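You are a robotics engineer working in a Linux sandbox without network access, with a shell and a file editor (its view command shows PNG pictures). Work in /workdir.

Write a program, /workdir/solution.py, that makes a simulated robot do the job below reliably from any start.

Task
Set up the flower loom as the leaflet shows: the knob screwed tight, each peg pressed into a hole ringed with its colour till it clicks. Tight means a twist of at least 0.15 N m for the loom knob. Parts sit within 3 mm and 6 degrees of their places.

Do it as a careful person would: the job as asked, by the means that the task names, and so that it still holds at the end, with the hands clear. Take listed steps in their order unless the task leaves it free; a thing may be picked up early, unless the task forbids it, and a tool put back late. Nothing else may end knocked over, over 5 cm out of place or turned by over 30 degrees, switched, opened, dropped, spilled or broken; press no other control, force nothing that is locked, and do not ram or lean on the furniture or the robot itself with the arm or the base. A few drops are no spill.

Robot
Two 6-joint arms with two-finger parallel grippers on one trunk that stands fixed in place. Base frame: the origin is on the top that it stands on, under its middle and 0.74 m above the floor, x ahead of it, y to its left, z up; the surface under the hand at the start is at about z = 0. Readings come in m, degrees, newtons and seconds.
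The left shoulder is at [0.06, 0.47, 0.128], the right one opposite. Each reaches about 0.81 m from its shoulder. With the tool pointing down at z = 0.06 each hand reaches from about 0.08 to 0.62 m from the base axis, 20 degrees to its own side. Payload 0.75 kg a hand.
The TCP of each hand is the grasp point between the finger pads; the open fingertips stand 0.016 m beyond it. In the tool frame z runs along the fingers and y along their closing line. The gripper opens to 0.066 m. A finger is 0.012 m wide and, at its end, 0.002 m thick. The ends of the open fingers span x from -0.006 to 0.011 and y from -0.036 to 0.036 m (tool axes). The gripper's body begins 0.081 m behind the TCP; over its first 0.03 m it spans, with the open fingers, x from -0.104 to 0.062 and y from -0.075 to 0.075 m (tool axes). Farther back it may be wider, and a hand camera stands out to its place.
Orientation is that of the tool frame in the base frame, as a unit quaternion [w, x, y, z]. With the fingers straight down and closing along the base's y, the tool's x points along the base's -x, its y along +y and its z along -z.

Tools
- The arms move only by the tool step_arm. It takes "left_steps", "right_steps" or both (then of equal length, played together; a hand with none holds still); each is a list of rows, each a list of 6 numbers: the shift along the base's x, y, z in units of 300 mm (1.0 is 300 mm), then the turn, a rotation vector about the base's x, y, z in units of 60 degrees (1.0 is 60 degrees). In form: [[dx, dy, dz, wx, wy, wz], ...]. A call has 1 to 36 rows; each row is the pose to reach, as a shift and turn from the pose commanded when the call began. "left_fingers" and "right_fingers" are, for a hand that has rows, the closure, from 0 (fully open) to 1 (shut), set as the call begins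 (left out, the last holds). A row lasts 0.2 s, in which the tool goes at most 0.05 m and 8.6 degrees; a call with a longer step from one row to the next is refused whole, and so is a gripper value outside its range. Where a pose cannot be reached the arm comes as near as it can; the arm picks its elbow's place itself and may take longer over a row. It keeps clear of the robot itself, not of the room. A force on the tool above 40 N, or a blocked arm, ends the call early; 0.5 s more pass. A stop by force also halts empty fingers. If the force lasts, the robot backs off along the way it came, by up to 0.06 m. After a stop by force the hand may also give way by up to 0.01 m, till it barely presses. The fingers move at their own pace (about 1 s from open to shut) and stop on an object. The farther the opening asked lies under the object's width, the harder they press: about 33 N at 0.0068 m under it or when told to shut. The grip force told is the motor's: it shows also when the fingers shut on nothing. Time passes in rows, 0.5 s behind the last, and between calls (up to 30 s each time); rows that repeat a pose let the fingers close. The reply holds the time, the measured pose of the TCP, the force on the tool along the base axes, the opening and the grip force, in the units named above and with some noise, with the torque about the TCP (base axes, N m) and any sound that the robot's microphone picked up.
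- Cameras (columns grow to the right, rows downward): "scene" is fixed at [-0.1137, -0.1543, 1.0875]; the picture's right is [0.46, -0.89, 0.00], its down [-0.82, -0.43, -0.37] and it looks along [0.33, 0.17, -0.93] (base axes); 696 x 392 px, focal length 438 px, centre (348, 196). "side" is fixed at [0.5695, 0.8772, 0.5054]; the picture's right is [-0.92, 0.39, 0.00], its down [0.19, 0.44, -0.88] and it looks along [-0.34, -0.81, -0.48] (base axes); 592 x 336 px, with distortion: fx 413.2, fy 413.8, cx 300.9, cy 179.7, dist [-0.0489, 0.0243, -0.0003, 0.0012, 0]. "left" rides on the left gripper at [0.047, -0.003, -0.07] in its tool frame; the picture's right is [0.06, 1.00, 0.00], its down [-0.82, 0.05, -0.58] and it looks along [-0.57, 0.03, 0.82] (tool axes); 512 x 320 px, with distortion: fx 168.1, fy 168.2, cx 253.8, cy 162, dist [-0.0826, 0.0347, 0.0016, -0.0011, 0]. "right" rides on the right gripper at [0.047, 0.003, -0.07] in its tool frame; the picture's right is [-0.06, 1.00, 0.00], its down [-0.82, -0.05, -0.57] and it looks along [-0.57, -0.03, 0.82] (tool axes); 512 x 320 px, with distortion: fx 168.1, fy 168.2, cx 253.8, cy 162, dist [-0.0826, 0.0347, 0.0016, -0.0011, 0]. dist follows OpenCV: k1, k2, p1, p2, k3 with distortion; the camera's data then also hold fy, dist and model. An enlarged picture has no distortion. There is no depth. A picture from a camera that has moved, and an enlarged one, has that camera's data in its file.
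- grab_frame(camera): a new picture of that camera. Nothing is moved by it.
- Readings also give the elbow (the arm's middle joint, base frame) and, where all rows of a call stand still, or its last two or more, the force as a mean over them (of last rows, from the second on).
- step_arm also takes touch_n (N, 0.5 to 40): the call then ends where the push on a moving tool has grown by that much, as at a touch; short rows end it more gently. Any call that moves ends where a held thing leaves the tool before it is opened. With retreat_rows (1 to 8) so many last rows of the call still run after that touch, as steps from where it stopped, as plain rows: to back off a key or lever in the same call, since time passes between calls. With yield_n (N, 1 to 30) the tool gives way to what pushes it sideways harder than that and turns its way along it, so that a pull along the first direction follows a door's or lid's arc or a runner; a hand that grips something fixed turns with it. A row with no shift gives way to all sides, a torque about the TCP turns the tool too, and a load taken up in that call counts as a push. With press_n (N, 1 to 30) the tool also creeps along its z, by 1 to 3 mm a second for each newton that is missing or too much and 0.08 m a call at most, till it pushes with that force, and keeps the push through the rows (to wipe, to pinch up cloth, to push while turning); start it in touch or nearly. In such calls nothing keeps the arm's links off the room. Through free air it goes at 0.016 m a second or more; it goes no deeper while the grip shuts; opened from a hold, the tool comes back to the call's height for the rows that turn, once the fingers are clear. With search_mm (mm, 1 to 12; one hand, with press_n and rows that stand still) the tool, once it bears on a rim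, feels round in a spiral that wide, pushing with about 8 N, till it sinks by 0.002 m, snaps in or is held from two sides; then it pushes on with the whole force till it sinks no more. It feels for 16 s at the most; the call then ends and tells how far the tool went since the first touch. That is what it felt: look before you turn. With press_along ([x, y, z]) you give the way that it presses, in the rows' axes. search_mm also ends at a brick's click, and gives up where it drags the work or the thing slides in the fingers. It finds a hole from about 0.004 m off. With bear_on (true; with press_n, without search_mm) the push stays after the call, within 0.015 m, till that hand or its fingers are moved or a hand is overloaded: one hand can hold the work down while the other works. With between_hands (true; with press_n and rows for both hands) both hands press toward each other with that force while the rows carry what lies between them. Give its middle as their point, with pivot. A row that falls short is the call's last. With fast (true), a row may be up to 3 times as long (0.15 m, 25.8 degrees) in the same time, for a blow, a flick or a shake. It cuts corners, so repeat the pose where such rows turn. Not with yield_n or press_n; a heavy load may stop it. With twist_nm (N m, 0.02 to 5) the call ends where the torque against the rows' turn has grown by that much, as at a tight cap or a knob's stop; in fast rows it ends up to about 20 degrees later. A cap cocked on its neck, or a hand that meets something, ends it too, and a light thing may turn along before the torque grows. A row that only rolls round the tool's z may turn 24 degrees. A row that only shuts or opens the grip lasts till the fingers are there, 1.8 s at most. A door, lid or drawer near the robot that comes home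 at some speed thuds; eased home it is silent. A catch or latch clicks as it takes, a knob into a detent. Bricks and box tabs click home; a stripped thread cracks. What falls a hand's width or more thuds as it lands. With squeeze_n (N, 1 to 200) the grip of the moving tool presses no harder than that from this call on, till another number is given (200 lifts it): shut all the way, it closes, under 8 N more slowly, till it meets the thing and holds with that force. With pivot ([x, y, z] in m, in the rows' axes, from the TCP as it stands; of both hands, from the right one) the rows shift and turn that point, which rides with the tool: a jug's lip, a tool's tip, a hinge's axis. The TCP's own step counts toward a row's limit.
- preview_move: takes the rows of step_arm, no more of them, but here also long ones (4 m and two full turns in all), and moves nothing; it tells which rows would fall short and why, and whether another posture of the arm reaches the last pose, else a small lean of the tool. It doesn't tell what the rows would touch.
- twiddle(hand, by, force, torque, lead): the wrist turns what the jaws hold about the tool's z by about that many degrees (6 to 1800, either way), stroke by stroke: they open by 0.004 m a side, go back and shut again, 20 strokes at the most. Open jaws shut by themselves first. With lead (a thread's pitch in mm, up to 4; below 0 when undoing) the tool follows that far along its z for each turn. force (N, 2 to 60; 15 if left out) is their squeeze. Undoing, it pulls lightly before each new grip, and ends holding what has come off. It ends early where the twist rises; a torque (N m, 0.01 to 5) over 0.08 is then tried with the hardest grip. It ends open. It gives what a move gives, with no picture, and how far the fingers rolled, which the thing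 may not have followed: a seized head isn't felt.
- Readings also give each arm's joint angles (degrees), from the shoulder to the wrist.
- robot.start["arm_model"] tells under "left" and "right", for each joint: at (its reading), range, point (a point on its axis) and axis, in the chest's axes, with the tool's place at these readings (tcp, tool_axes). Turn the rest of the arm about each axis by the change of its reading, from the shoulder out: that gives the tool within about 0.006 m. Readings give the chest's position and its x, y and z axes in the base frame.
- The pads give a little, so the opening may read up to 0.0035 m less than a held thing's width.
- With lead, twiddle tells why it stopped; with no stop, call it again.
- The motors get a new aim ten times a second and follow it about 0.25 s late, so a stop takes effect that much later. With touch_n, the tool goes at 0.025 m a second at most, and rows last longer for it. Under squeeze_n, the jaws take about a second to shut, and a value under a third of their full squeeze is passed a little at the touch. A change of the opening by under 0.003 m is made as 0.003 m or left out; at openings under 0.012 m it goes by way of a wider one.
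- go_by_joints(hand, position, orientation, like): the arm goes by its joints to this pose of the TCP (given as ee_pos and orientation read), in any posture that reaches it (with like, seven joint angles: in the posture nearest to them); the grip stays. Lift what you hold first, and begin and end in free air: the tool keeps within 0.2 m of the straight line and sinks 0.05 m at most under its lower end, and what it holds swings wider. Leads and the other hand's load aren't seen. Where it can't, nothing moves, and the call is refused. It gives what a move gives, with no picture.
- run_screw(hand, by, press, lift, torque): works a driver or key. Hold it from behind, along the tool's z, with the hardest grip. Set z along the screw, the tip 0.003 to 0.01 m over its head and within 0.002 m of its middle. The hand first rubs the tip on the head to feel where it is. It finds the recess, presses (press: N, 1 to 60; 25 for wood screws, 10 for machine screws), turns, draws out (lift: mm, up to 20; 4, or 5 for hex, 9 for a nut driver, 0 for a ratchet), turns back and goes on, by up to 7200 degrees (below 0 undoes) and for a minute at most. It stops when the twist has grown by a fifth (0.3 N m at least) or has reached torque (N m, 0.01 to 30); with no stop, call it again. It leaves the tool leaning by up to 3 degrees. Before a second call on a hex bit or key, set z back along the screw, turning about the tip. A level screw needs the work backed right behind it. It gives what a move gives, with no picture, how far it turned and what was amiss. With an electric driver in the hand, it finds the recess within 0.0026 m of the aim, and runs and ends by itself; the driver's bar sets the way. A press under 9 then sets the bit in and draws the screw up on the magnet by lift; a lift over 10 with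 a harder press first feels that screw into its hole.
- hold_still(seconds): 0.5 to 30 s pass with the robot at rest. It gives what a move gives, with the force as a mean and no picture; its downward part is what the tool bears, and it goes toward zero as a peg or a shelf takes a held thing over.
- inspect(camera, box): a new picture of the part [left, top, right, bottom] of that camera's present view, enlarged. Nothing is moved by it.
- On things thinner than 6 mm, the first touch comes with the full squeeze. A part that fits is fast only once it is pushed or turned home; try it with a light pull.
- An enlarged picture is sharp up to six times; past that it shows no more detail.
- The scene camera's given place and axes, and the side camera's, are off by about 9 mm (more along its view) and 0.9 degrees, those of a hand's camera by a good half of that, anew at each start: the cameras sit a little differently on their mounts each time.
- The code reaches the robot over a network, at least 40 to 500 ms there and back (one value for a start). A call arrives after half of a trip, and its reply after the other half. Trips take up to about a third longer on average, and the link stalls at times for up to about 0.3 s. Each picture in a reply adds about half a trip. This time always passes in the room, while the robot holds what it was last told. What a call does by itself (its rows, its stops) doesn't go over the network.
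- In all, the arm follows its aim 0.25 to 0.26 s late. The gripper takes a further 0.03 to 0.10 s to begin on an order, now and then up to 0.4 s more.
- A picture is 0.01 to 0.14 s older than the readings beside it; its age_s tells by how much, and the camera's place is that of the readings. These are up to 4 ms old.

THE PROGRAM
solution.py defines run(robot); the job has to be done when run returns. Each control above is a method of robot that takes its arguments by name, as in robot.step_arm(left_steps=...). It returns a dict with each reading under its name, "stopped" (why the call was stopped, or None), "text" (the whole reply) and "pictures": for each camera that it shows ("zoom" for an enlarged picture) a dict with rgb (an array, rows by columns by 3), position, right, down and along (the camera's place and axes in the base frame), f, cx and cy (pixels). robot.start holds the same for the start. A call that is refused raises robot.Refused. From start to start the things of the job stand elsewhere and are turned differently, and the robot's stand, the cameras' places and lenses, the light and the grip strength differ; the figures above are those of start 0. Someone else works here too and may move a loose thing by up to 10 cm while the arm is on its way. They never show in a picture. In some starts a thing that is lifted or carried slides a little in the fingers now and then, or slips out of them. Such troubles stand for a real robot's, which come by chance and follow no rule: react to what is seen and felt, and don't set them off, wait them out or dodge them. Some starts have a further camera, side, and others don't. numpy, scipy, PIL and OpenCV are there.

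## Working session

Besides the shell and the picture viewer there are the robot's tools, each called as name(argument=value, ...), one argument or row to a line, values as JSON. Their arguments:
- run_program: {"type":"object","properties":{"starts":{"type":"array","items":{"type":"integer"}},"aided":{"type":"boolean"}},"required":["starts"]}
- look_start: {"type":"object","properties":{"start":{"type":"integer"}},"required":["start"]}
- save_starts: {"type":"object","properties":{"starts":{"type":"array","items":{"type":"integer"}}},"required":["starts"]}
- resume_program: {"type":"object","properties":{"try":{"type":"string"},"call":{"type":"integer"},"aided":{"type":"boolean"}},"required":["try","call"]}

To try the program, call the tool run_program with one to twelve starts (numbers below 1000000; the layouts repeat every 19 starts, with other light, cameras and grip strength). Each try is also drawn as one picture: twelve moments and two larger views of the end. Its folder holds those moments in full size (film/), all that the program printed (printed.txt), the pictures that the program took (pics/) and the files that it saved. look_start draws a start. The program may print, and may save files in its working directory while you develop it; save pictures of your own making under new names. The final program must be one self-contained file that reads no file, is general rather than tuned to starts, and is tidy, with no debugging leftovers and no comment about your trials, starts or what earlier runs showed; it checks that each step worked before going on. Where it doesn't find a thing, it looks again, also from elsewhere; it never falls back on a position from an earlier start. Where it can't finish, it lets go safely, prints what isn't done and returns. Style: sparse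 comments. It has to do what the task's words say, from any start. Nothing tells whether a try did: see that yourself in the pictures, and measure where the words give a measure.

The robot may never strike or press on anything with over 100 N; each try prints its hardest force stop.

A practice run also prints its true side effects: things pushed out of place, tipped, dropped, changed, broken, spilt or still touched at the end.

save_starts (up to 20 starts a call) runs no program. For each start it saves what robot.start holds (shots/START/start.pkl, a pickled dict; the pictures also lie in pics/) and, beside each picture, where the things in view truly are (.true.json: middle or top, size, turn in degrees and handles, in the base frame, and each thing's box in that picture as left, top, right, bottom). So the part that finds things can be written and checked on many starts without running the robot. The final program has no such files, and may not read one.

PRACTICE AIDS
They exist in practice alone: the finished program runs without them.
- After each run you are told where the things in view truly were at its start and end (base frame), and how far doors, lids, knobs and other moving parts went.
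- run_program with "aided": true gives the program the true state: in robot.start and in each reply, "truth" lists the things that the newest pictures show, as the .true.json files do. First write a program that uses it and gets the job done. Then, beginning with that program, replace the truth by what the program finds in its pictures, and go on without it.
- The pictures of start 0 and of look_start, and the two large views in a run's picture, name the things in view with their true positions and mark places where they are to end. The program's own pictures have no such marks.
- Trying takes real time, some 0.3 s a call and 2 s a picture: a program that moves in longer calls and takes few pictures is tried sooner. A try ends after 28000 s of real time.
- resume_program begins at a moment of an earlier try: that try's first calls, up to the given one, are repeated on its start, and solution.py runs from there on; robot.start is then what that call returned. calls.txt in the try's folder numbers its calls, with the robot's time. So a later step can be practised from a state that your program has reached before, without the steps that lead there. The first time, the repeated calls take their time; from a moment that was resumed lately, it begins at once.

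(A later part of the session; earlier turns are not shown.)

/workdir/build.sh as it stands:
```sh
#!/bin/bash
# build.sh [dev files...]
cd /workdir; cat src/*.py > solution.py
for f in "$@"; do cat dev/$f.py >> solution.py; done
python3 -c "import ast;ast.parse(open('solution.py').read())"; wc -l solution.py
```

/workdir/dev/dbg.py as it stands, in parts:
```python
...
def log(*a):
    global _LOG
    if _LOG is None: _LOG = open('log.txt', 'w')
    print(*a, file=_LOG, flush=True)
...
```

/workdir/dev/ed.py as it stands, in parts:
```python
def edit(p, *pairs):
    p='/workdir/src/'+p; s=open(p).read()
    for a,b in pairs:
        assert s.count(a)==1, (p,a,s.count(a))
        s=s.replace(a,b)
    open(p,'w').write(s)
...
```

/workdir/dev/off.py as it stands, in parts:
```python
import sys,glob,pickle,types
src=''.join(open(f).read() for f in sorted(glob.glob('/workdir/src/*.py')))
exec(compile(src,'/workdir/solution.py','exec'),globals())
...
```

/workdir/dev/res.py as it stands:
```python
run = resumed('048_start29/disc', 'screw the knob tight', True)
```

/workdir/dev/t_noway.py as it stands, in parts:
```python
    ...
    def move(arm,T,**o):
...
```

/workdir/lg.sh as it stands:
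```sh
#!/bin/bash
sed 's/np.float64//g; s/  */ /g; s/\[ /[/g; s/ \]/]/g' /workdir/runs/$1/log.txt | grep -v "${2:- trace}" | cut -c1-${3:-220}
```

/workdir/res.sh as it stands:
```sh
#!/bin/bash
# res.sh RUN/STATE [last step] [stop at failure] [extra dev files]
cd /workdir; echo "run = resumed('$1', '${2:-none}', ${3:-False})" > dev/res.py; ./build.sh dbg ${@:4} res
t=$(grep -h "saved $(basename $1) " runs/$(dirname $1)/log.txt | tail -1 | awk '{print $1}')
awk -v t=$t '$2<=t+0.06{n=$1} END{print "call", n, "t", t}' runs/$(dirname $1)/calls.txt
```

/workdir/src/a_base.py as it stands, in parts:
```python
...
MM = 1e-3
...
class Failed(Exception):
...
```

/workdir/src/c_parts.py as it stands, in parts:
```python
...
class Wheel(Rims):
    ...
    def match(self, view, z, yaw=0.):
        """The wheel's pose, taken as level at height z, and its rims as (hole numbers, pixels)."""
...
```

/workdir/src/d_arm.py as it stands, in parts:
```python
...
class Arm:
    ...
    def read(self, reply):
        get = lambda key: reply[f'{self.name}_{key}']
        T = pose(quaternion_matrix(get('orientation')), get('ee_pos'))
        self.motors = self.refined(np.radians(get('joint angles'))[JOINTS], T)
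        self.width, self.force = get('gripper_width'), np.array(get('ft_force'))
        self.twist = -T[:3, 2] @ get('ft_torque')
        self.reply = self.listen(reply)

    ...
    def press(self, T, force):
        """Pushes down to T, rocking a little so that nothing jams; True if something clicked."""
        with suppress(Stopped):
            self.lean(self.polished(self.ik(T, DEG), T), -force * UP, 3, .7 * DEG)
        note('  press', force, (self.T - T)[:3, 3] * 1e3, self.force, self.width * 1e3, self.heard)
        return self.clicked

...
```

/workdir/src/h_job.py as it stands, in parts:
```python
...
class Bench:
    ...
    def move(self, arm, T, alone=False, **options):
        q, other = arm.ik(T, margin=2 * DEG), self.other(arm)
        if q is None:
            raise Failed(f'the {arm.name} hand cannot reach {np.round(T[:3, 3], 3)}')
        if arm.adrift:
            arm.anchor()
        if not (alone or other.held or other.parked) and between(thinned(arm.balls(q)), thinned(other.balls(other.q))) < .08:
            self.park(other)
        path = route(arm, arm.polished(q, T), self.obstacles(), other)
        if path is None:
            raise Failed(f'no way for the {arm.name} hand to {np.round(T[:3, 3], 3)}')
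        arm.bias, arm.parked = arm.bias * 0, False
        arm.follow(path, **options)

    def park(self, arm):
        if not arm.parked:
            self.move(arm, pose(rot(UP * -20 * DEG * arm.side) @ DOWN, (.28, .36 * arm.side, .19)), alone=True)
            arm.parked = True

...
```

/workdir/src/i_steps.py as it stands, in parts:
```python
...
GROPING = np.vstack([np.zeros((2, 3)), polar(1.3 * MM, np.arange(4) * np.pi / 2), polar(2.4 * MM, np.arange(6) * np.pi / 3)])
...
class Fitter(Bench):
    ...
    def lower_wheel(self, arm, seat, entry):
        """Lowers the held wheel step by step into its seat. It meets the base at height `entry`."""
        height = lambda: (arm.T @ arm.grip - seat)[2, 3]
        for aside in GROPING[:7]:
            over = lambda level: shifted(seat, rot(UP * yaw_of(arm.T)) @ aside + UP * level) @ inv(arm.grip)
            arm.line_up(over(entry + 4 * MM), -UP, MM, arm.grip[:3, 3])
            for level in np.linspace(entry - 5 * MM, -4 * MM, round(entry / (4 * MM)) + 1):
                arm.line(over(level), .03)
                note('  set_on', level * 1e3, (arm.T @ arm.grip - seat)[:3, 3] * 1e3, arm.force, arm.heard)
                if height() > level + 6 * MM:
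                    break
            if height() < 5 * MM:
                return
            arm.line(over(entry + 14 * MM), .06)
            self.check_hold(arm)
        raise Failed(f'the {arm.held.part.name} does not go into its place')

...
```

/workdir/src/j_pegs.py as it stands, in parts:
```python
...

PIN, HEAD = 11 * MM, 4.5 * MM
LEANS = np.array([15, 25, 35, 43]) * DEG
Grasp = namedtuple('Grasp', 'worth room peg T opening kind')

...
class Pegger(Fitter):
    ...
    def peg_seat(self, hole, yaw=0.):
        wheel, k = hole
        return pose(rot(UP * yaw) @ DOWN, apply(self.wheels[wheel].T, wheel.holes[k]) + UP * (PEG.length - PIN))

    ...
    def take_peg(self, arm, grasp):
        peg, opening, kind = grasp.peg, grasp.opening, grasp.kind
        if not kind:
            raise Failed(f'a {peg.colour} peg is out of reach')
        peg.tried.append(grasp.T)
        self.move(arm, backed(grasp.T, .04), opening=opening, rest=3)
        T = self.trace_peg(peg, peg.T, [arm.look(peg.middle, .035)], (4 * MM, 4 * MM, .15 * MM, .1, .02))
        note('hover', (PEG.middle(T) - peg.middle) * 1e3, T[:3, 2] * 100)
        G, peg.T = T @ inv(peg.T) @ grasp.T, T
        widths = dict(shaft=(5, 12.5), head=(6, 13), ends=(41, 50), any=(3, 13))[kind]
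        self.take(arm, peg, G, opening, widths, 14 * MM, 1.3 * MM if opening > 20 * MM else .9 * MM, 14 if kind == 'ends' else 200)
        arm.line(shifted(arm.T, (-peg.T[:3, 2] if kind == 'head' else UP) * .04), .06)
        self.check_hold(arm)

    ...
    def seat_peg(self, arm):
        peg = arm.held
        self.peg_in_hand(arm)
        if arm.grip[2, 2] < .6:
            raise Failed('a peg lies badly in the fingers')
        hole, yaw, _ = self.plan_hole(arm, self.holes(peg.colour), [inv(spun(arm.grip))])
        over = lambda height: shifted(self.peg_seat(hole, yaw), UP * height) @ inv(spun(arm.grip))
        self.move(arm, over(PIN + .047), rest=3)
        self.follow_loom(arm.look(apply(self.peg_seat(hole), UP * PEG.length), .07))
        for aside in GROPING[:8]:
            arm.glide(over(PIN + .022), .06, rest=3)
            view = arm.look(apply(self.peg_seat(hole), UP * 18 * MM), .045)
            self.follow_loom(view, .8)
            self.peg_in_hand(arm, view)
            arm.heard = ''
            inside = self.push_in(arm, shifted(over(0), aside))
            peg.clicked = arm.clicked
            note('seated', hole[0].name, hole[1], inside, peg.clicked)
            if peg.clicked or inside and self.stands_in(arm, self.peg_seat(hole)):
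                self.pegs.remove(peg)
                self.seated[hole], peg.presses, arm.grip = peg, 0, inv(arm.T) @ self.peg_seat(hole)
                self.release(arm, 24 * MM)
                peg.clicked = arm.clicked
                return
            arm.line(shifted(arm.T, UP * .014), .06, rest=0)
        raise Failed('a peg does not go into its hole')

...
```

```bash
cd /workdir/dev; cat > t_miss.py <<'E'
import re,glob,sys,numpy as np
np.set_printoptions(suppress=True,precision=2,linewidth=200)
def vec(s): return np.array([float(x) for x in s.split()])
rows=[]
for d in sorted(sum([glob.glob(f'/workdir/runs/{p}*') for p in sys.argv[1:]],[])):
    arm=None; first=True; cur={}
    for l in open(d+'/log.txt'):
        l=l.replace('np.float64','')
        if 'STEP' in l: first=True; cur={}; n=0
        m=re.search(r'peg in hand (\w+) \[(.*?)\] \[(.*?)\] -> \[(.*?)\] \[(.*?)\]',l)
        if m: arm=m[1]; cur['g0']=vec(m[2]); cur['g1']=vec(m[4]); cur['ax']=vec(m[5])
        m=re.search(r'feel \[(.*?)\]',l)
        if m: cur['feel']=vec(m[1])
        m=re.search(r'press (\d+) \[(.*?)\]',l)
        if m: cur.setdefault('p'+m[1],vec(m[2]))
        m=re.search(r'seated (\w+) (\d) (\w+) (\w+)',l)
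        if m:
            s=1 if arm=='left' else -1
            R=np.array([[.45,-.89*s],[.89*s*s,.45*s]])
            rows.append(dict(run=d[-11:],arm=arm,n=n,ok=m[3]=='True',wheel=m[1],R=R,**cur)); n+=1; cur={}
def show(name,sel,key):
    A=np.array([np.r_[r['R']@r[key][:2],r[key][2]] for r in sel if key in r])
    if len(A): print(name,key,len(A),'mean',A.mean(0),'sd',A.std(0))
for arm in('left','right'):
    for ok in(True,False):
        sel=[r for r in rows if r['arm']==arm and r['ok']==ok and r['n']==0]
        for k in('feel','p2','p4','p7'): show(f'{arm} {ok}',sel,k)
        print('   dz grip',np.mean([r['g1']-r['g0'] for r in sel],0),np.std([r['g1']-r['g0'] for r in sel],0),'g0',np.mean([r['g0'] for r in sel],0))
for run in sorted({r['run'] for r in rows}):
    out=run
    for arm in('left','right'):
        sel=[r for r in rows if r['run']==run and r['arm']==arm]
        A=np.array([r['R']@r['p4'][:2] for r in sel if r['ok'] and 'p4' in r]); G=np.array([r['g1']-r['g0'] for r in sel if r['n']==0])
        if len(A): out+=f"  {arm} n={len(A)} miss={sum(not r['ok'] for r in sel)} p4 {A.mean(0)} dg {G.mean(0)}"
    print(out)
E
python3 t_miss.py 043 050 053
```

```text
left True feel 138 mean [ 0.3  -0.01  8.17] sd [0.57 0.48 0.69]
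left True p2 138 mean [-0.46  0.03 -0.33] sd [0.61 0.39 0.69]
left True p4 135 mean [-0.53  0.07  0.03] sd [0.67 0.38 1.3 ]
left True p7 120 mean [-1.04  0.12 -0.56] sd [0.5  0.41 0.81]
   dz grip [-0.3   0.01  0.69] [0.66 0.11 1.01] g0 [3.44 0.35 7.49]
left False feel 11 mean [ 2.28  0.16 11.21] sd [1.37 0.96 0.64]
   dz grip [-0.44  0.05  0.85] [0.72 0.24 1.25] g0 [ 3.66 -0.11  7.34]
right True feel 118 mean [ 0.33 -0.13  8.27] sd [0.52 0.57 0.72]
right True p2 118 mean [-0.41 -0.19 -0.29] sd [0.65 0.42 0.7 ]
right True p4 117 mean [-0.44 -0.22  0.28] sd [0.75 0.37 1.28]
right True p7 105 mean [-1.02 -0.23 -0.51] sd [0.46 0.35 0.86]
   dz grip [-0.23 -0.02  0.67] [0.79 0.13 1.32] g0 [3.07 0.03 7.2 ]
right False feel 12 mean [ 2.37  0.46 10.89] sd [1.01 0.74 0.6 ]
right False p2 1 mean [0.94 0.75 2.9 ] sd [0. 0. 0.]
   dz grip [-0.68 -0.08  1.61] [0.51 0.15 0.89] g0 [3.49 0.33 7.52]
043_start20  left n=10 miss=0 p4 [-0.49 -0.13] dg [-0.33  0.02  0.59]  right n=6 miss=0 p4 [-0.08 -0.22] dg [-0.22 -0.02  0.45]
043_start22  left n=9 miss=0 p4 [-0.04  0.18] dg [0.01 0.1  0.67]  right n=7 miss=1 p4 [ 0.31 -0.09] dg [ 0.41 -0.01 -0.09]
043_start23  left n=9 miss=0 p4 [-0.84  0.06] dg [-0.54 -0.01  0.89]  right n=7 miss=0 p4 [-0.42 -0.41] dg [-0.19  0.03  0.07]
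043_start25  left n=8 miss=0 p4 [-0.43  0.04] dg [0.08 0.04 1.21]  right n=8 miss=0 p4 [-0.32 -0.02] dg [-0.8  -0.1   1.91]
043_start26  left n=8 miss=0 p4 [-0.38 -0.03] dg [-0.26  0.04  0.93]  right n=7 miss=0 p4 [-0.76 -0.33] dg [-0.26 -0.03  1.14]
043_start27  left n=7 miss=2 p4 [-0.75 -0.21] dg [-0.73  0.09  1.24]  right n=8 miss=1 p4 [-0.56 -0.22] dg [-0.14 -0.04  0.47]
050_start48  left n=8 miss=0 p4 [-0.31 -0.09] dg [-0.45  0.01  1.08]  right n=8 miss=1 p4 [-0.71 -0.03] dg [-0.74  0.07  1.63]
050_start51  left n=8 miss=0 p4 [-0.21 -0.  ] dg [-0.15 -0.01  0.41]  right n=8 miss=0 p4 [-1.13 -0.31] dg [-0.19 -0.05  0.56]
050_start55  left n=8 miss=0 p4 [-0.56  0.17] dg [-0.36  0.04  0.59]  right n=8 miss=0 p4 [-0.69 -0.39] dg [-0.39 -0.    0.74]
050_start57  left n=8 miss=0 p4 [-0.4  -0.07] dg [-0.15 -0.05  0.5 ]  right n=8 miss=0 p4 [-0.41 -0.29] dg [-0.64 -0.16  1.75]
050_start62  left n=7 miss=0 p4 [-0.75  0.07] dg [-0.3  -0.09  0.63]  right n=8 miss=2 p4 [-0.27 -0.29] dg [-0.08  0.01  0.24]
050_start66  left n=8 miss=0 p4 [-0.91  0.14] dg [-0.75  0.04  1.34]  right n=8 miss=1 p4 [-0.6  -0.34] dg [-0.39 -0.03  0.7 ]
053_start39  left n=5 miss=5 p4 [-1.34  0.18] dg [-0.46  0.02  0.96]  right n=2 miss=3 p4 [-1.03 -0.93] dg [-0.25 -0.1   0.95]
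053_start40  left n=8 miss=5 p4 [-1.11 -0.29] dg [-0.1  -0.11 -0.12]  right n=8 miss=0 p4 [-0.42  0.  ] dg [-0.35 -0.09  0.75]
053_start41  left n=9 miss=0 p4 [-0.35  0.49] dg [0.17 0.13 0.57]  right n=7 miss=0 p4 [-0.52 -0.06] dg [ 0.37  0.07 -0.01]
053_start42  left n=9 miss=1 p4 [-0.88 -0.03] dg [-0.89  0.04  0.36]  right n=7 miss=2 p4 [ 0.1 -0. ] dg [-0.3  -0.01  0.94]
053_start44  left n=8 miss=1 p4 [-0.74  0.5 ] dg [-0.27 -0.01  0.65]  right n=8 miss=3 p4 [-0.32 -0.33] dg [-0.47 -0.01  0.94]
053_start45  left n=9 miss=4 p4 [-0.67 -0.18] dg [-0.17 -0.04  0.31]  right n=7 miss=0 p4 [-0.29 -0.35] dg [-0.11 -0.07  0.2 ]
```

```bash
cd /workdir/dev; cat ed.py; cat > e1.py <<'E'
from ed import *
edit('j_pegs',("ends=(41, 50)","ends=(45, 49)"),
("PIN, HEAD = 11 * MM, 4.5 * MM\n","PIN, HEAD = 11 * MM, 4.5 * MM\nSHY = np.array([.8, 0, 0]) * MM\n"),
("        for aside in GROPING[:8]:\n","        # The soft wrist lets the pin slip away from the arm as it touches, so the aim lies a little short.\n        for aside in (GROPING[:8] + SHY) @ self.peg_seat(hole, yaw)[:3, :3].T:\n"))
edit('h_job',("""        if path is None:
            raise Failed(f'no way""","""        if path is None and not (alone or arm.held or arm.parked):
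            self.park(arm)
            return self.move(arm, T, **options)
        if path is None:
            raise Failed(f'no way"""))
edit('i_steps',("""                if height() > level + 6 * MM:
                    break
""","""                if height() > max(level, 2 * MM) + 3 * MM:
                    arm.press(over(height() - 3 * MM), 2)
                    if height() > level + 6 * MM:
                        break
"""))
E
python3 e1.py; cd ..; awk 'length>140{print FILENAME": "FNR": "length}' src/*.py | wc -l;  awk 'length>130{n++} END{print n}' src/*.py; awk 'length>120{n++} END{print n}' src/*.py; ./res.sh 053_start40/ring "put on the disc" False
```

```text
def edit(p, *pairs):
    p='/workdir/src/'+p; s=open(p).read()
    for a,b in pairs:
        assert s.count(a)==1, (p,a,s.count(a))
        s=s.replace(a,b)
    open(p,'w').write(s)
def between(p, start, end, new):
    p='/workdir/src/'+p; s=open(p).read()
    assert s.count(start)==1, (p,start,s.count(start))
    a=s.index(start); b=s.index(end,a+1) if end else len(s)
    open(p,'w').write(s[:a]+new+s[b:])
12
44
92
2408 solution.py
call 126 t 215.3Traceback (most recent call last):
  File "/workdir/dev/e1.py", line 2, in <module>
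    edit('j_pegs',("ends=(41, 50)","ends=(45, 49)"),
    ~~~~^^^^^^^^^^^^^^^^^^^^^^^^^^^^^^^^^^^^^^^^^^^^
    ("PIN, HEAD = 11 * MM, 4.5 * MM\n","PIN, HEAD = 11 * MM, 4.5 * MM\nSHY = np.array([.8, 0, 0]) * MM\n"),
    ^^^^^^^^^^^^^^^^^^^^^^^^^^^^^^^^^^^^^^^^^^^^^^^^^^^^^^^^^^^^^^^^^^^^^^^^^^^^^^^^^^^^^^^^^^^^^^^^^^^^^^^
    ("        for aside in GROPING[:8]:\n","        # The soft wrist lets the pin slip away from the arm as it touches, so the aim lies a little short.\n        for aside in (GROPING[:8] + SHY) @ self.peg_seat(hole, yaw)[:3, :3].T:\n"))
    ^^^^^^^^^^^^^^^^^^^^^^^^^^^^^^^^^^^^^^^^^^^^^^^^^^^^^^^^^^^^^^^^^^^^^^^^^^^^^^^^^^^^^^^^^^^^^^^^^^^^^^^^^^^^^^^^^^^^^^^^^^^^^^^^^^^^^^^^^^^^^^^^^^^^^^^^^^^^^^^^^^^^^^^^^^^^^^^^^^^^^^^^^^^^^^^^^^^^^^^^^^^^^^^^^^^^^^^^^^^^^^^^^^^^^^^^
  File "/workdir/dev/ed.py", line 2, in edit
    p='/workdir/src/'+p; s=open(p).read()
                           ~~~~^^^
FileNotFoundError: [Errno 2] No such file or directory: '/workdir/src/j_pegs'
```

```bash
cd /workdir/dev; sed -i "s/edit('j_pegs'/edit('j_pegs.py'/; s/edit('h_job'/edit('h_job.py'/; s/edit('i_steps'/edit('i_steps.py'/" e1.py; python3 e1.py; cd ..; ./res.sh 053_start40/ring "put on the disc" False
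```

```text
2415 solution.py
call 126 t 215.3
```

resume_program(
  try="053_start40",
  call=126,
)

```text
start 40: the program ran to its end; ended at 278 s after 39 calls; force stops 0; side effects: none; picture: runs/054_start40/film.png
truly, at the start (base frame, m): loom base middle [0.314, -0.023, 0.035], turned 109.0 degrees; loom ring middle [0.413, 0.27, 0.013], turned -90.0 degrees; loom disc middle [0.448, -0.255, 0.021], turned 125.0 degrees; loom knob middle [0.337, -0.34, 0.016], turned 47.0 degrees; loom peg middle [0.197, -0.293, 0.006], turned -166.0 degrees; loom peg middle [0.419, 0.41, 0.006], turned -81.0 degrees; loom peg middle [0.211, 0.257, 0.006], turned 177.0 degrees; loom peg middle [0.224, -0.439, 0.011], turned -112.0 degrees; loom peg middle [0.249, 0.213, 0.024], turned -89.0 degrees; loom peg middle [0.351, -0.4, 0.012], turned 48.0 degrees; loom peg middle [0.486, -0.422, 0.012], turned 48.0 degrees; loom peg middle [0.261, 0.254, 0.012], turned -171.0 degrees; loom peg middle [0.119, 0.16, 0.006], turned 90.0 degrees; loom peg middle [0.429, -0.452, 0.01], turned 31.0 degrees; loom peg middle [0.466, 0.157, 0.006], turned -178.0 degrees; loom peg middle [0.141, -0.305, 0.006], turned 106.0 degrees
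truly, at the end (base frame, m): loom base middle [0.315, -0.024, 0.035], turned 110.0 degrees; loom ring middle [0.315, -0.023, 0.035], turned -160.0 degrees; loom disc middle [0.315, -0.023, 0.043], turned -161.0 degrees; loom knob middle [0.337, -0.34, 0.016], turned 47.0 degrees; loom peg middle [0.197, -0.293, 0.006], turned -166.0 degrees; loom peg middle [0.419, 0.41, 0.006], turned -81.0 degrees; loom peg middle [0.211, 0.257, 0.006], turned 177.0 degrees; loom peg middle [0.249, 0.213, 0.024], turned -89.0 degrees; loom peg middle [0.351, -0.4, 0.012], turned 48.0 degrees; loom peg middle [0.486, -0.422, 0.012], turned 48.0 degrees; loom peg middle [0.261, 0.254, 0.012], turned -171.0 degrees; loom peg middle [0.119, 0.16, 0.006], turned 90.0 degrees; loom peg middle [0.429, -0.452, 0.01], turned 28.0 degrees; loom peg middle [0.466, 0.157, 0.006], turned -178.0 degrees; loom peg middle [0.141, -0.305, 0.006], turned 106.0 degrees; loom peg middle [0.324, -0.416, 0.012], turned -52.0 degrees
```

```bash
cd /workdir; ./lg.sh 054_start40 | cut -c1-150
```

```text
 0.0 STEP put on the disc
 227.2 studied ring [316.3 -25.7 40.2] 0.6 -71.66
 232.7 studied disc [446.7 -258.9 20.2] 0.42 -33.71
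 245.1 take disc [1.6 0.8 0.5] width 28.9 [1.3 0.8 -0.3]
 247.3 in hand [-0.5 0.6 0.2 0.1 0. 0.]
 252.4 in hand [-0. 0. -0. -0.1 -0.1 0.]
 254.4 in hand [0. -0. 0. 0.1 0. -0.]
 254.4 follow [0.1 0.1 0.1 0.6 -0.1 0.]
 257.8 set_on 23.0 [0.1 0.4 26.6] [2.8 5.1 11.3] 
 260.0 press 2 [-0.7 -0.5 -4.3] [0.5 1.5 1.3] 28.9 
 261.1 set_on 19.14 [-0.7 -0.9 18.1] [-0.3 0.3 1.2] 
 262.3 set_on 15.29 [-0.5 -0.5 14.7] [1. 1.5 3.9] 
 263.5 set_on 11.43 [-0.6 -0.9 10.9] [2.2 0.6 3.5] 
 264.7 set_on 7.57 [-0.3 -0.8 7.6] [1.9 1.3 3.7] 
 265.9 set_on 3.71 [-0.2 -0.7 3.2] [1.7 1.2 2.9] 
 267.1 set_on -0.14 [0. -0.5 0.2] [1.3 1.1 4.5] 
 268.2 set_on -4.0 [0.2 -0.5 -0.1] [0.6 1.4 11.9] 
 270.6 released [-0.1 0. -0.1] 
 277.6 studied disc [316.3 -25.8 40.2] 0.6 40.58
 277.6 seat [-0.2 -0.2 -0.1 -0.6 -0.1 -0.3]
 277.6 saved disc call 39
```

```bash
cd /workdir; awk 'length>128 && $0!~/^ *note\(/{print FILENAME":"FNR": "$0}' src/*.py; cat src/b_view.py
```

```text
src/b_view.py:5: HUES = dict(purple=lambda u, v: np.minimum(v / .25, (u + .1) / .1), red=lambda u, v: np.minimum((u + .6 * v) / .5, (u - v) / .3),
src/b_view.py:79:             self._scores = dict(u=log[..., 0] - log[..., 1] - float(self.tint[0]), v=log[..., 2] - log[..., 1] - float(self.tint[1]),
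src/b_view.py:114:         return [cv2.Sobel(smooth, cv2.CV_32F, *way) * np.float32(blur / 3.2) * (1 - self.hidden[..., None]) for way in ((1, 0), (0, 1))]
src/c_parts.py:44:         edges = [(*view.outline(view.mask(colour), 1 - view.hidden, 3000), colour) for view in views for colour in sorted(set(self.tints))]
src/c_parts.py:50:             misses = lambda x: np.concatenate([self.misses(nudged(start, x), *sighting) for sighting in whole] + [.15 * x / give])
src/c_parts.py:88:         return view.hull(apply(T, np.vstack([polar(r, np.arange(24) * np.pi / 12, z) for r, *ends, _ in self.tubes for z in ends])))
src/c_parts.py:155:             depth = ndimage.map_coordinates(self.depth, [(z + self.PAD) / self.CELL, np.hypot(x, y) / self.CELL], order=1, mode='nearest')
src/c_parts.py:201:             outlines = [view.outline(mask, grown(self.cover(view, T), reach * view.scale(self.middle(T))), count) for view, mask in shots]
src/c_parts.py:209: PEG = Solid('peg', [(0, 3.9), (2.6, 5.9), (6.5, 5.9), (8.7, 4.4), (32.7, 4.4), (35.2, 6), (36.9, 6), (37, 2.9), (47, 2.9), (48, 1.8)],
src/d_arm.py:17:         low, high = np.interp(-z, [-15, 0, 20, 60], [-2.5, -7.5, -15, -28]), np.interp(-z, [-15, 0, 20, 60], [8.5, 11.5, 16.5, 28])
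src/d_arm.py:113:         return np.vstack([hand_at(T, self.width if opening is None else opening), np.c_[links, np.where(dist(links, joints[2]) < .02, 55, 35) * MM], load])
src/e_room.py:32:     return [box(T, (-PLATE, -PLATE, 0), (PLATE, PLATE, PLATE_TOP)), tube(T, 11 * MM, 0, 40 * MM), tube(T, 4 * MM, 0, STUD_TOP)] + dowels
src/e_room.py:43:     return np.array([(b.gaps(balls[:, :3]) - balls[:, 3]).min() if dist(b.middle, middle) < reach + b.size else .04 for b in blocks])
src/e_room.py:84:             middle = start + (q - start) * rng.uniform(.2, .8) + rng.normal(size=6) * [12, 12, 12, 10, 10, 25] * DEG * (1 + k / 100)
src/g_find.py:22:         layers.append(cv2.remap(np.where(view.hidden, np.nan, image).astype(np.float32), px, None, cv2.INTER_LINEAR, borderValue=np.nan))
src/g_find.py:118:         fit = cv2.filter2D(wood, -1, ((d < 0) - 1. * ((d > 0) & (d < 15 * MM))).astype(np.float32), borderType=cv2.BORDER_CONSTANT)
src/g_find.py:211:             weights = ((around @ eye > 13 * MM) | np.where(end, eye[2] > KNOB.length, eye[2] < 0)) * np.where(end == (eye[2] > 0), 1, .5)
src/g_find.py:216:             total += weights @ np.log1p(dist(at(rightward) * along[:, 1:] - at(downward) * along[:, :1], 0) / .06) / weights.sum()
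src/g_find.py:243:     pales = [np.where(mask, np.nan, np.log(view.score('pale') + 5) - 2 * np.maximum(view.score('u') - .17, 0)) for view, mask in zip(views, skip)]
src/h_job.py:54:         return self.room() + self.stands() + self.grounds() + [block for thing in self.things() if thing is not but for block in thing.blocks()]
src/h_job.py:103:                 view = self.view_from(arm, point, radius, facing + np.pi + (k - (count - 1) / 2) * 2 + swing * (1 if k else -1), slant, distance)
src/h_job.py:115:             poses = (pose(R, (x, y * arm.side, .235) + self.chance.uniform(-1, 1, 3) * [1, 1, .3] * (spread + k * 3 * MM)) for k in range(20))
src/h_job.py:121:         self.move(arm, pose(rot([-25 * DEG * arm.side, 0, 0]) @ rot(UP * -80 * DEG * arm.side) @ DOWN, (.3, .13 * arm.side, .25)), rest=3)
src/h_job.py:177:                 self.sightings = [s for wheel, thing in self.wheels.items() for s in self.orbit(self.by_reach(thing.middle)[0], wheel, 10)]
src/h_job.py:195:         swing = [np.r_[np.cross(arm.axes[0], T[:3, 3] - arm.shoulder)[:2], PLATE * arm.axes[0, 2]] for arm, T in zip(self.arms, seen)]
src/h_job.py:232:         skip = [np.bitwise_or.reduce([leaflet_cover(view, self.leaflet)] + [grown(thing.part.cover(view, thing.T), 5) for thing in loose])
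src/h_job.py:252:         self.pegs = [Thing(PEG, T, colour) for colour in COLOURS for T in find_pegs(self.peg_shots(views, colour), (.02, .02, MM, 1, .04))]
src/i_steps.py:64:             T = shifted(T, spot - arm.held.part.middle(T @ arm.grip) * [1, 1, 0] + UP * (MM - (balls[:, 2] - balls[:, 3]).min()))
src/i_steps.py:65:             if (arm.ik(T) is not None and arm.ik(backed(T, .04), 2 * DEG) is not None and clearance(hand_at(T, arm.width)[HAND[:, 3] > .01], blocks) > 3 * MM
src/i_steps.py:97:         T, seen = wheel.trace(levelled(T) if level else T, views, [.03, .03, 2 * MM, .003, .003, .2] if level else np.repeat([.03, .2], 3), 9 * MM)
src/i_steps.py:155:         for yaw, side, lean in itertools.product(np.arange(24) * 15 * DEG, (1, -1) if wheel is RING else (0,), (0, 12 * DEG, 22 * DEG)):
src/i_steps.py:164:                 if all(end is not None for end in ends) and clearance(thinned(arm.balls(ends[0])), self.room() + self.stands()) > .015:
src/i_steps.py:292:             if arm.ik(G) is not None and all(self.fits(arm, T, 0, blocks) is not None for T in (backed(G, .04), shifted(G, UP * .05))):
src/j_pegs.py:34:             ways.append((0, spun(top, polar(1, yaw)) @ head_grasp(lean), opening, opening / 2 - 6, 'head' if axis[2] < 0 else 'any'))
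src/j_pegs.py:44:             drawback = abs(roll) / 25 + abs(lean) / 25 + abs(s - 25) / 8 + (4.5 - depth) / 2 + abs(aside) / 5 + (lean < 0 if fit else 2.5)
src/j_pegs.py:59:         return [(wheel, k) for wheel in self.wheels for k in np.flatnonzero(wheel.tints == colour) if (wheel, k) not in self.seated]
src/j_pegs.py:70:             for margin, (k, G), swing in itertools.product((9 * DEG, 3 * DEG), enumerate(grasps), (0, 20, -20, 40, -40, 70, -70)):
src/j_pegs.py:72:                 if all(arm.ik(shifted(T, UP * h), margin) is not None for h in (0, .06)) and clearance(hand_at(T, 24 * MM), blocks) > 3 * MM:
src/j_pegs.py:95:             clear = all(view.clear(peg.middle, 14 * MM * view.scale(peg.middle)) and view.steepness(peg.middle) > .6 for view in views)
src/j_pegs.py:125:         """Measures the grip. One picture tells little of the distance, so that counts in part unless the peg has visibly slid."""
src/j_pegs.py:128:         grip = inv(arm.T) @ self.trace_peg(arm.held, arm.T @ arm.grip, [view], (2 * MM, 2 * MM, 2 * MM, .15, .15), (8 * MM, 2 * MM))
src/j_pegs.py:157:             if room - drawback > best.worth and all(arm.ik(T, 4 * DEG) is not None for T in (G, backed(G, .045), shifted(G, UP * .05))):
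src/j_pegs.py:173:         self.take(arm, peg, G, opening, widths, 14 * MM, 1.3 * MM if opening > 20 * MM else .9 * MM, 14 if kind == 'ends' else 200)
src/j_pegs.py:180:         self.lay_down(arm, min(np.arange(-40, 41, 2) * DEG, key=lambda lean: abs((rot([0, lean, 0]) @ axis)[2]) + abs(lean) / 20))
src/j_pegs.py:193:                     cost = sum(.5 * abs(q[3]) + .2 * abs(q[5]) + .5 * abs(q[4] - 80 * DEG) + 30 * (arm.stretch(q) - .37) ** 2 for arm, q in zip((giver, taker), postures))
src/j_pegs.py:221:         self.move(taker, next((T for T in sides if self.fits(taker, T, .02, self.obstacles()) is not None), sides[-1]), opening=26 * MM, rest=3)
src/j_pegs.py:233:         self.take(taker, peg, G, 26 * MM, (min(giver.clasp / MM + 1.8, 9.5) if self.setbacks < 2 else 6, 13), 9 * MM, lead=False)
src/j_pegs.py:261:             T = self.trace_peg(arm.held, shifted(seat, UP * 4 * MM), [view], (.3 * MM, .3 * MM, 5 * MM, .03, .03), (9 * MM, 2 * MM))
src/j_pegs.py:306:         shares = [(view.sample(view.score(peg.colour), view.project(points)) > 1).mean() for view in views if view.clear(points[0])]
src/k_run.py:44:         steps = [(f'put on the {wheel.name}', self.mount_wheel, wheel) for wheel in (RING, DISC) if self.wheels.get(wheel) not in self.mounted]

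# ---------------------------------------------------------------- pictures

# Each colour by u and v, the logarithms of red and of blue over green.
HUES = dict(purple=lambda u, v: np.minimum(v / .25, (u + .1) / .1), red=lambda u, v: np.minimum((u + .6 * v) / .5, (u - v) / .3),
            teal=lambda u, v: -u / .4, yellow=lambda u, v: (-v - .7 * np.maximum(u, 0)) / .55, wood=lambda u, v: u / .1)


def camera_pose(picture):
    return pose(axes(picture['right'], picture['along']), picture['position'])


def grown(mask, pixels):
    return (cv2.distanceTransform(1 - mask, cv2.DIST_L2, 3) <= pixels).astype(np.uint8)


def blobs(mask, least):
    """The pixels of each patch of a mask with at least that area."""
    count, labels, stats, _ = cv2.connectedComponentsWithStats(mask.astype(np.uint8))
    return [np.argwhere(labels == k)[:, ::-1] for k in range(1, count) if stats[k, 4] >= least]


def touching(mask, other):
    """The patches of a mask that overlap the other mask."""
    labels = cv2.connectedComponents(mask)[1]
    return np.isin(labels, labels[(mask & other) > 0]).astype(np.uint8)


class View:
    """An undistorted picture with the pose of its camera."""

    def __init__(self, picture, T, arm=None, q=None):
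        self.rgb, self.f, self.T, self.arm, self.q = picture['rgb'], picture['f'], T, arm, q
        self.centre = np.array([picture['cx'], picture['cy']])
        self.size = np.array(self.rgb.shape[1::-1])
        self.hidden = np.zeros(self.rgb.shape[:2], np.uint8)
        self.balance((0, 0))

    def balance(self, tint):
        self.tint, self._scores = tint, None

    def without(self, mask):
        view = copy.copy(self)
        view.hidden = self.hidden | mask
        return view

    def project(self, points):
        c = apply(inv(self.T), points)
        return c[..., :2] / np.maximum(c[..., 2:], 1e-3) * self.f + self.centre

    def shows(self, points, margin=0):
        px = self.project(points)
        return ((px >= margin) & (px <= self.size - 1 - margin)).all(-1)

    def clear(self, point, margin=8):
        return self.shows(point, margin) and not self.sample(self.hidden, self.project([point]))[0]

    def steepness(self, point):
        return unit(self.T[:3, 3] - point)[2]

    def rays(self, px):
        n = (np.asarray(px, float) - self.centre) / self.f
        d = np.concatenate([n, np.ones_like(n[..., :1])], -1) @ self.T[:3, :3].T
        return d / np.linalg.norm(d, axis=-1, keepdims=True)

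    def on_plane(self, px, z):
        d = self.rays(px)
        return self.T[:3, 3] + d * (z - self.T[2, 3]) / np.minimum(d[..., 2:], -1e-3)

    def scale(self, point):
        """Pixels per metre at a point."""
        return self.f / max(apply(inv(self.T), point)[2], 1e-3)

    def score(self, colour):
        """Above 1 where a pixel has that colour, whatever its brightness."""
        if self._scores is None:
            smooth = cv2.GaussianBlur(self.rgb.astype(np.float32), (0, 0), .7)
            log = np.log(smooth + 4)
            self._scores = dict(u=log[..., 0] - log[..., 1] - float(self.tint[0]), v=log[..., 2] - log[..., 1] - float(self.tint[1]),
                                light=smooth.max(-1), pale=smooth.min(-1))
        if colour in self._scores:
            return self._scores[colour]
        score = HUES[colour](self._scores['u'], self._scores['v'])
        return score if colour == 'wood' else score * np.clip(self._scores['light'] / 30, 0, 1)

    def sample(self, image, px):
        return ndimage.map_coordinates(image, [px[..., 1], px[..., 0]], order=1, mode='nearest')

    def mask(self, colour):
        return (self.score(colour) > 1).astype(np.uint8)

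    def edge(self, mask, within, count):
        """Points on the edge of a mask, where the picture is half way between the colours on both sides."""
        contours, _ = cv2.findContours(mask & grown(within, 3), cv2.RETR_EXTERNAL, cv2.CHAIN_APPROX_NONE)
        px = np.vstack([c[:, 0] for c in contours] + [np.zeros((0, 2))])
        px = px[((px > 3) & (px < self.size - 4)).all(1) & (self.sample(within & ~self.hidden, px) > .5)]
        px = px[np.linspace(0, len(px) - 1, min(count, len(px))).astype(int)]
        soft = cv2.GaussianBlur(mask.astype(np.float32), (0, 0), 2)
        inward = np.stack([self.sample(cv2.Sobel(soft, cv2.CV_32F, *d), px) for d in ((1, 0), (0, 1))], -1)
        inward /= dist(inward, 0)[:, None] + 1e-9
        steps = np.linspace(-3, 3, 13)[:, None]
        for _ in range(2):
            across = px[:, None] - inward[:, None] * steps
            colours = np.stack([self.sample(self.rgb[..., k].astype(np.float32), across) for k in range(3)], -1)
            colours -= colours[:, -2:].mean(1, keepdims=True)
            contrast = colours[:, :2].mean(1)
            share = np.einsum('nkc,nc->nk', colours, contrast) / (dist(contrast, 0)[:, None] ** 2 + 1)
            px = px - inward * (np.clip(share, -.2, 1.2).mean(1, keepdims=True) - .5) * 6.5
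        return px[dist(contrast, 0) > 14]

    def slopes(self, blur):
        """How the logarithm of each colour changes to the right and downward."""
        smooth = np.log(cv2.GaussianBlur(self.rgb.astype(np.float32), (0, 0), blur) + 8)
        return [cv2.Sobel(smooth, cv2.CV_32F, *way) * np.float32(blur / 3.2) * (1 - self.hidden[..., None]) for way in ((1, 0), (0, 1))]

    def outline(self, mask, within, count=120):
        return self.T[:3, 3], self.rays(self.edge(mask, within, count))

    def hull(self, points):
        mask = np.zeros(self.rgb.shape[:2], np.uint8)
        px = np.clip(self.project(points), -4000, 4000)
        cv2.fillConvexPoly(mask, cv2.convexHull(np.round(px).astype(np.int32)), 1)
        return mask

    def rims(self, colour):
        """Middles and diameters, in pixels, of the whole coloured rims round holes."""
        contours, tree = cv2.findContours(self.mask(colour), cv2.RETR_CCOMP, cv2.CHAIN_APPROX_NONE)
        found = []
        for i, contour in enumerate(contours):
            px = contour[:, 0]
            if tree[0, i, 3] >= 0 or tree[0, i, 2] < 0 or len(px) < 16:
                continue
            if px.min() < 1 or (px > self.size - 2).any():
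                continue
            middle, (minor, major), _ = cv2.fitEllipse(contour)
            if minor > .35 * major and abs(cv2.contourArea(contour) / (np.pi * minor * major / 4) - 1) < .035:
                found.append((*middle, major))
        return np.array(found).reshape(-1, 3)
```

```bash
cd /workdir; cat src/*.py > /tmp/before.py; cd dev; cat > wrap.py <<'E'
import re,glob,ast,io,tokenize
LIM=128
def split(line):
    toks=[]
    try:
        for t in tokenize.generate_tokens(io.StringIO(line.strip()+'\n').readline): toks.append(t)
    except Exception: pass
    ind=len(line)-len(line.lstrip()); stack=[]; cands=[]
    for i,t in enumerate(toks):
        col=t.start[1]+ind
        if t.type==tokenize.OP and t.string in '([{': stack.append(col+1)
        elif t.type==tokenize.OP and t.string in ')]}':
            if stack: stack.pop()
        elif stack:
            prev=toks[i-1]
            kind=0 if t.string=='for' else 1 if t.string in('if','and','or') and t.type==tokenize.NAME else 1 if prev.string==',' else 3 if t.string=='+' else None
            if kind is not None:
                a,b=line[:col].rstrip(),' '*stack[-1]+line[col:]
                if len(a)<=LIM and len(b)<=LIM: cands.append((len(stack)*3+kind+stack[-1]/25+ (abs(len(a)-100)/60),a,b))
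    return min(cands)[1:] if cands else None
for f in sorted(glob.glob('/workdir/src/*.py')):
    out=[]
    for line in open(f).read().split('\n'):
        if len(line)>LIM and not re.match(r' *(note\(|""")',line):
            s=split(line)
            print(f[13:], *(s or ['!! '+line]),sep='\n')
            out+=s or [line]
        else: out.append(line)
    open(f.replace('/src/','/dev/w_'),'w').write('\n'.join(out))
E
python3 wrap.py | grep -v '\.py$'
```

```text
HUES = dict(purple=lambda u, v: np.minimum(v / .25, (u + .1) / .1), red=lambda u,
            v: np.minimum((u + .6 * v) / .5, (u - v) / .3),
            self._scores = dict(u=log[..., 0] - log[..., 1] - float(self.tint[0]),
                                v=log[..., 2] - log[..., 1] - float(self.tint[1]),
        return [cv2.Sobel(smooth, cv2.CV_32F, *way) * np.float32(blur / 3.2) * (1 - self.hidden[..., None])
                for way in ((1, 0), (0, 1))]
        edges = [(*view.outline(view.mask(colour), 1 - view.hidden, 3000), colour) for view in views
                 for colour in sorted(set(self.tints))]
            misses = lambda x: np.concatenate([self.misses(nudged(start, x), *sighting) for sighting in whole]
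                                              + [.15 * x / give])
        return view.hull(apply(T, np.vstack([polar(r, np.arange(24) * np.pi / 12, z) for r, *ends, _ in self.tubes
                                             for z in ends])))
            depth = ndimage.map_coordinates(self.depth, [(z + self.PAD) / self.CELL, np.hypot(x, y) / self.CELL],
                                            order=1, mode='nearest')
            outlines = [view.outline(mask, grown(self.cover(view, T), reach * view.scale(self.middle(T))), count)
                        for view, mask in shots]
PEG = Solid('peg', [(0, 3.9), (2.6, 5.9), (6.5, 5.9), (8.7, 4.4), (32.7,
                                                                   4.4), (35.2, 6), (36.9, 6), (37, 2.9), (47, 2.9), (48, 1.8)],
        low, high = np.interp(-z, [-15, 0, 20,
                                   60], [-2.5, -7.5, -15, -28]), np.interp(-z, [-15, 0, 20, 60], [8.5, 11.5, 16.5, 28])
        return np.vstack([hand_at(T, self.width if opening is None else opening),
                          np.c_[links, np.where(dist(links, joints[2]) < .02, 55, 35) * MM], load])
    return [box(T, (-PLATE, -PLATE, 0), (PLATE, PLATE, PLATE_TOP)), tube(T, 11 * MM, 0, 40 * MM),
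            tube(T, 4 * MM, 0, STUD_TOP)] + dowels
    return np.array([(b.gaps(balls[:, :3]) - balls[:, 3]).min() if dist(b.middle, middle) < reach + b.size else .04
                     for b in blocks])
            middle = start + (q - start) * rng.uniform(.2,
                                                       .8) + rng.normal(size=6) * [12, 12, 12, 10, 10, 25] * DEG * (1 + k / 100)
        layers.append(cv2.remap(np.where(view.hidden, np.nan, image).astype(np.float32), px, None,
                                cv2.INTER_LINEAR, borderValue=np.nan))
        fit = cv2.filter2D(wood, -1, ((d < 0) - 1. * ((d > 0) & (d < 15 * MM))).astype(np.float32),
                           borderType=cv2.BORDER_CONSTANT)
            weights = ((around @ eye > 13 * MM) | np.where(end, eye[2] > KNOB.length,
                                                           eye[2] < 0)) * np.where(end == (eye[2] > 0), 1, .5)
            total += weights @ np.log1p(dist(at(rightward) * along[:, 1:] - at(downward) * along[:, :1],
                                             0) / .06) / weights.sum()
    pales = [np.where(mask, np.nan, np.log(view.score('pale') + 5) - 2 * np.maximum(view.score('u') - .17, 0))
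             for view, mask in zip(views, skip)]
        return self.room() + self.stands() + self.grounds() + [block for thing in self.things() if thing is not but
                                                               for block in thing.blocks()]
                view = self.view_from(arm, point, radius, facing + np.pi + (k - (count - 1) / 2) * 2 + swing * (1 if k else -1),
                                      slant, distance)
            poses = (pose(R, (x, y * arm.side, .235) + self.chance.uniform(-1, 1, 3) * [1, 1, .3] * (spread + k * 3 * MM))
                     for k in range(20))
        self.move(arm, pose(rot([-25 * DEG * arm.side, 0, 0]) @ rot(UP * -80 * DEG * arm.side) @ DOWN, (.3, .13 * arm.side,
                                                                                                        .25)), rest=3)
                self.sightings = [s for wheel, thing in self.wheels.items()
                                  for s in self.orbit(self.by_reach(thing.middle)[0], wheel, 10)]
        swing = [np.r_[np.cross(arm.axes[0], T[:3, 3] - arm.shoulder)[:2], PLATE * arm.axes[0, 2]]
                 for arm, T in zip(self.arms, seen)]
        skip = [np.bitwise_or.reduce([leaflet_cover(view, self.leaflet)]
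                                     + [grown(thing.part.cover(view, thing.T), 5) for thing in loose])
        self.pegs = [Thing(PEG, T, colour) for colour in COLOURS
                     for T in find_pegs(self.peg_shots(views, colour), (.02, .02, MM, 1, .04))]
            T = shifted(T,
                        spot - arm.held.part.middle(T @ arm.grip) * [1, 1, 0] + UP * (MM - (balls[:, 2] - balls[:, 3]).min()))
            if (arm.ik(T) is not None and arm.ik(backed(T, .04), 2 * DEG) is not None
                and clearance(hand_at(T, arm.width)[HAND[:, 3] > .01], blocks) > 3 * MM
        T, seen = wheel.trace(levelled(T) if level else T, views, [.03, .03, 2 * MM, .003, .003, .2]
                              if level else np.repeat([.03, .2], 3), 9 * MM)
        for yaw, side, lean in itertools.product(np.arange(24) * 15 * DEG, (1, -1)
                                                 if wheel is RING else (0,), (0, 12 * DEG, 22 * DEG)):
                if all(end is not None
                       for end in ends) and clearance(thinned(arm.balls(ends[0])), self.room() + self.stands()) > .015:
            if arm.ik(G) is not None and all(self.fits(arm, T, 0, blocks) is not None
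                                             for T in (backed(G, .04), shifted(G, UP * .05))):
            ways.append((0, spun(top, polar(1, yaw)) @ head_grasp(lean), opening, opening / 2 - 6,
                         'head' if axis[2] < 0 else 'any'))
!!             drawback = abs(roll) / 25 + abs(lean) / 25 + abs(s - 25) / 8 + (4.5 - depth) / 2 + abs(aside) / 5 + (lean < 0 if fit else 2.5)
        return [(wheel, k) for wheel in self.wheels
                for k in np.flatnonzero(wheel.tints == colour) if (wheel, k) not in self.seated]
            for margin, (k,
                         G), swing in itertools.product((9 * DEG, 3 * DEG), enumerate(grasps), (0, 20, -20, 40, -40, 70, -70)):
                if all(arm.ik(shifted(T, UP * h), margin) is not None
                       for h in (0, .06)) and clearance(hand_at(T, 24 * MM), blocks) > 3 * MM:
            clear = all(view.clear(peg.middle, 14 * MM * view.scale(peg.middle)) and view.steepness(peg.middle) > .6
                        for view in views)
        grip = inv(arm.T) @ self.trace_peg(arm.held,
                                           arm.T @ arm.grip, [view], (2 * MM, 2 * MM, 2 * MM, .15, .15), (8 * MM, 2 * MM))
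            if room - drawback > best.worth and all(arm.ik(T, 4 * DEG) is not None
                                                    for T in (G, backed(G, .045), shifted(G, UP * .05))):
        self.take(arm, peg, G, opening, widths, 14 * MM, 1.3 * MM if opening > 20 * MM else .9 * MM,
                  14 if kind == 'ends' else 200)
        self.lay_down(arm,
                      min(np.arange(-40, 41, 2) * DEG, key=lambda lean: abs((rot([0, lean, 0]) @ axis)[2]) + abs(lean) / 20))
                    cost = sum(.5 * abs(q[3]) + .2 * abs(q[5]) + .5 * abs(q[4] - 80 * DEG) + 30 * (arm.stretch(q) - .37) ** 2
                               for arm, q in zip((giver, taker), postures))
        self.move(taker, next((T for T in sides if self.fits(taker, T, .02, self.obstacles()) is not None), sides[-1]),
                  opening=26 * MM, rest=3)
        self.take(taker, peg, G, 26 * MM, (min(giver.clasp / MM + 1.8, 9.5) if self.setbacks < 2 else 6, 13),
                  9 * MM, lead=False)
            T = self.trace_peg(arm.held,
                               shifted(seat, UP * 4 * MM), [view], (.3 * MM, .3 * MM, 5 * MM, .03, .03), (9 * MM, 2 * MM))
        shares = [(view.sample(view.score(peg.colour), view.project(points)) > 1).mean()
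                  for view in views if view.clear(points[0])]
        steps = [(f'put on the {wheel.name}', self.mount_wheel, wheel)
                 for wheel in (RING, DISC) if self.wheels.get(wheel) not in self.mounted]
```

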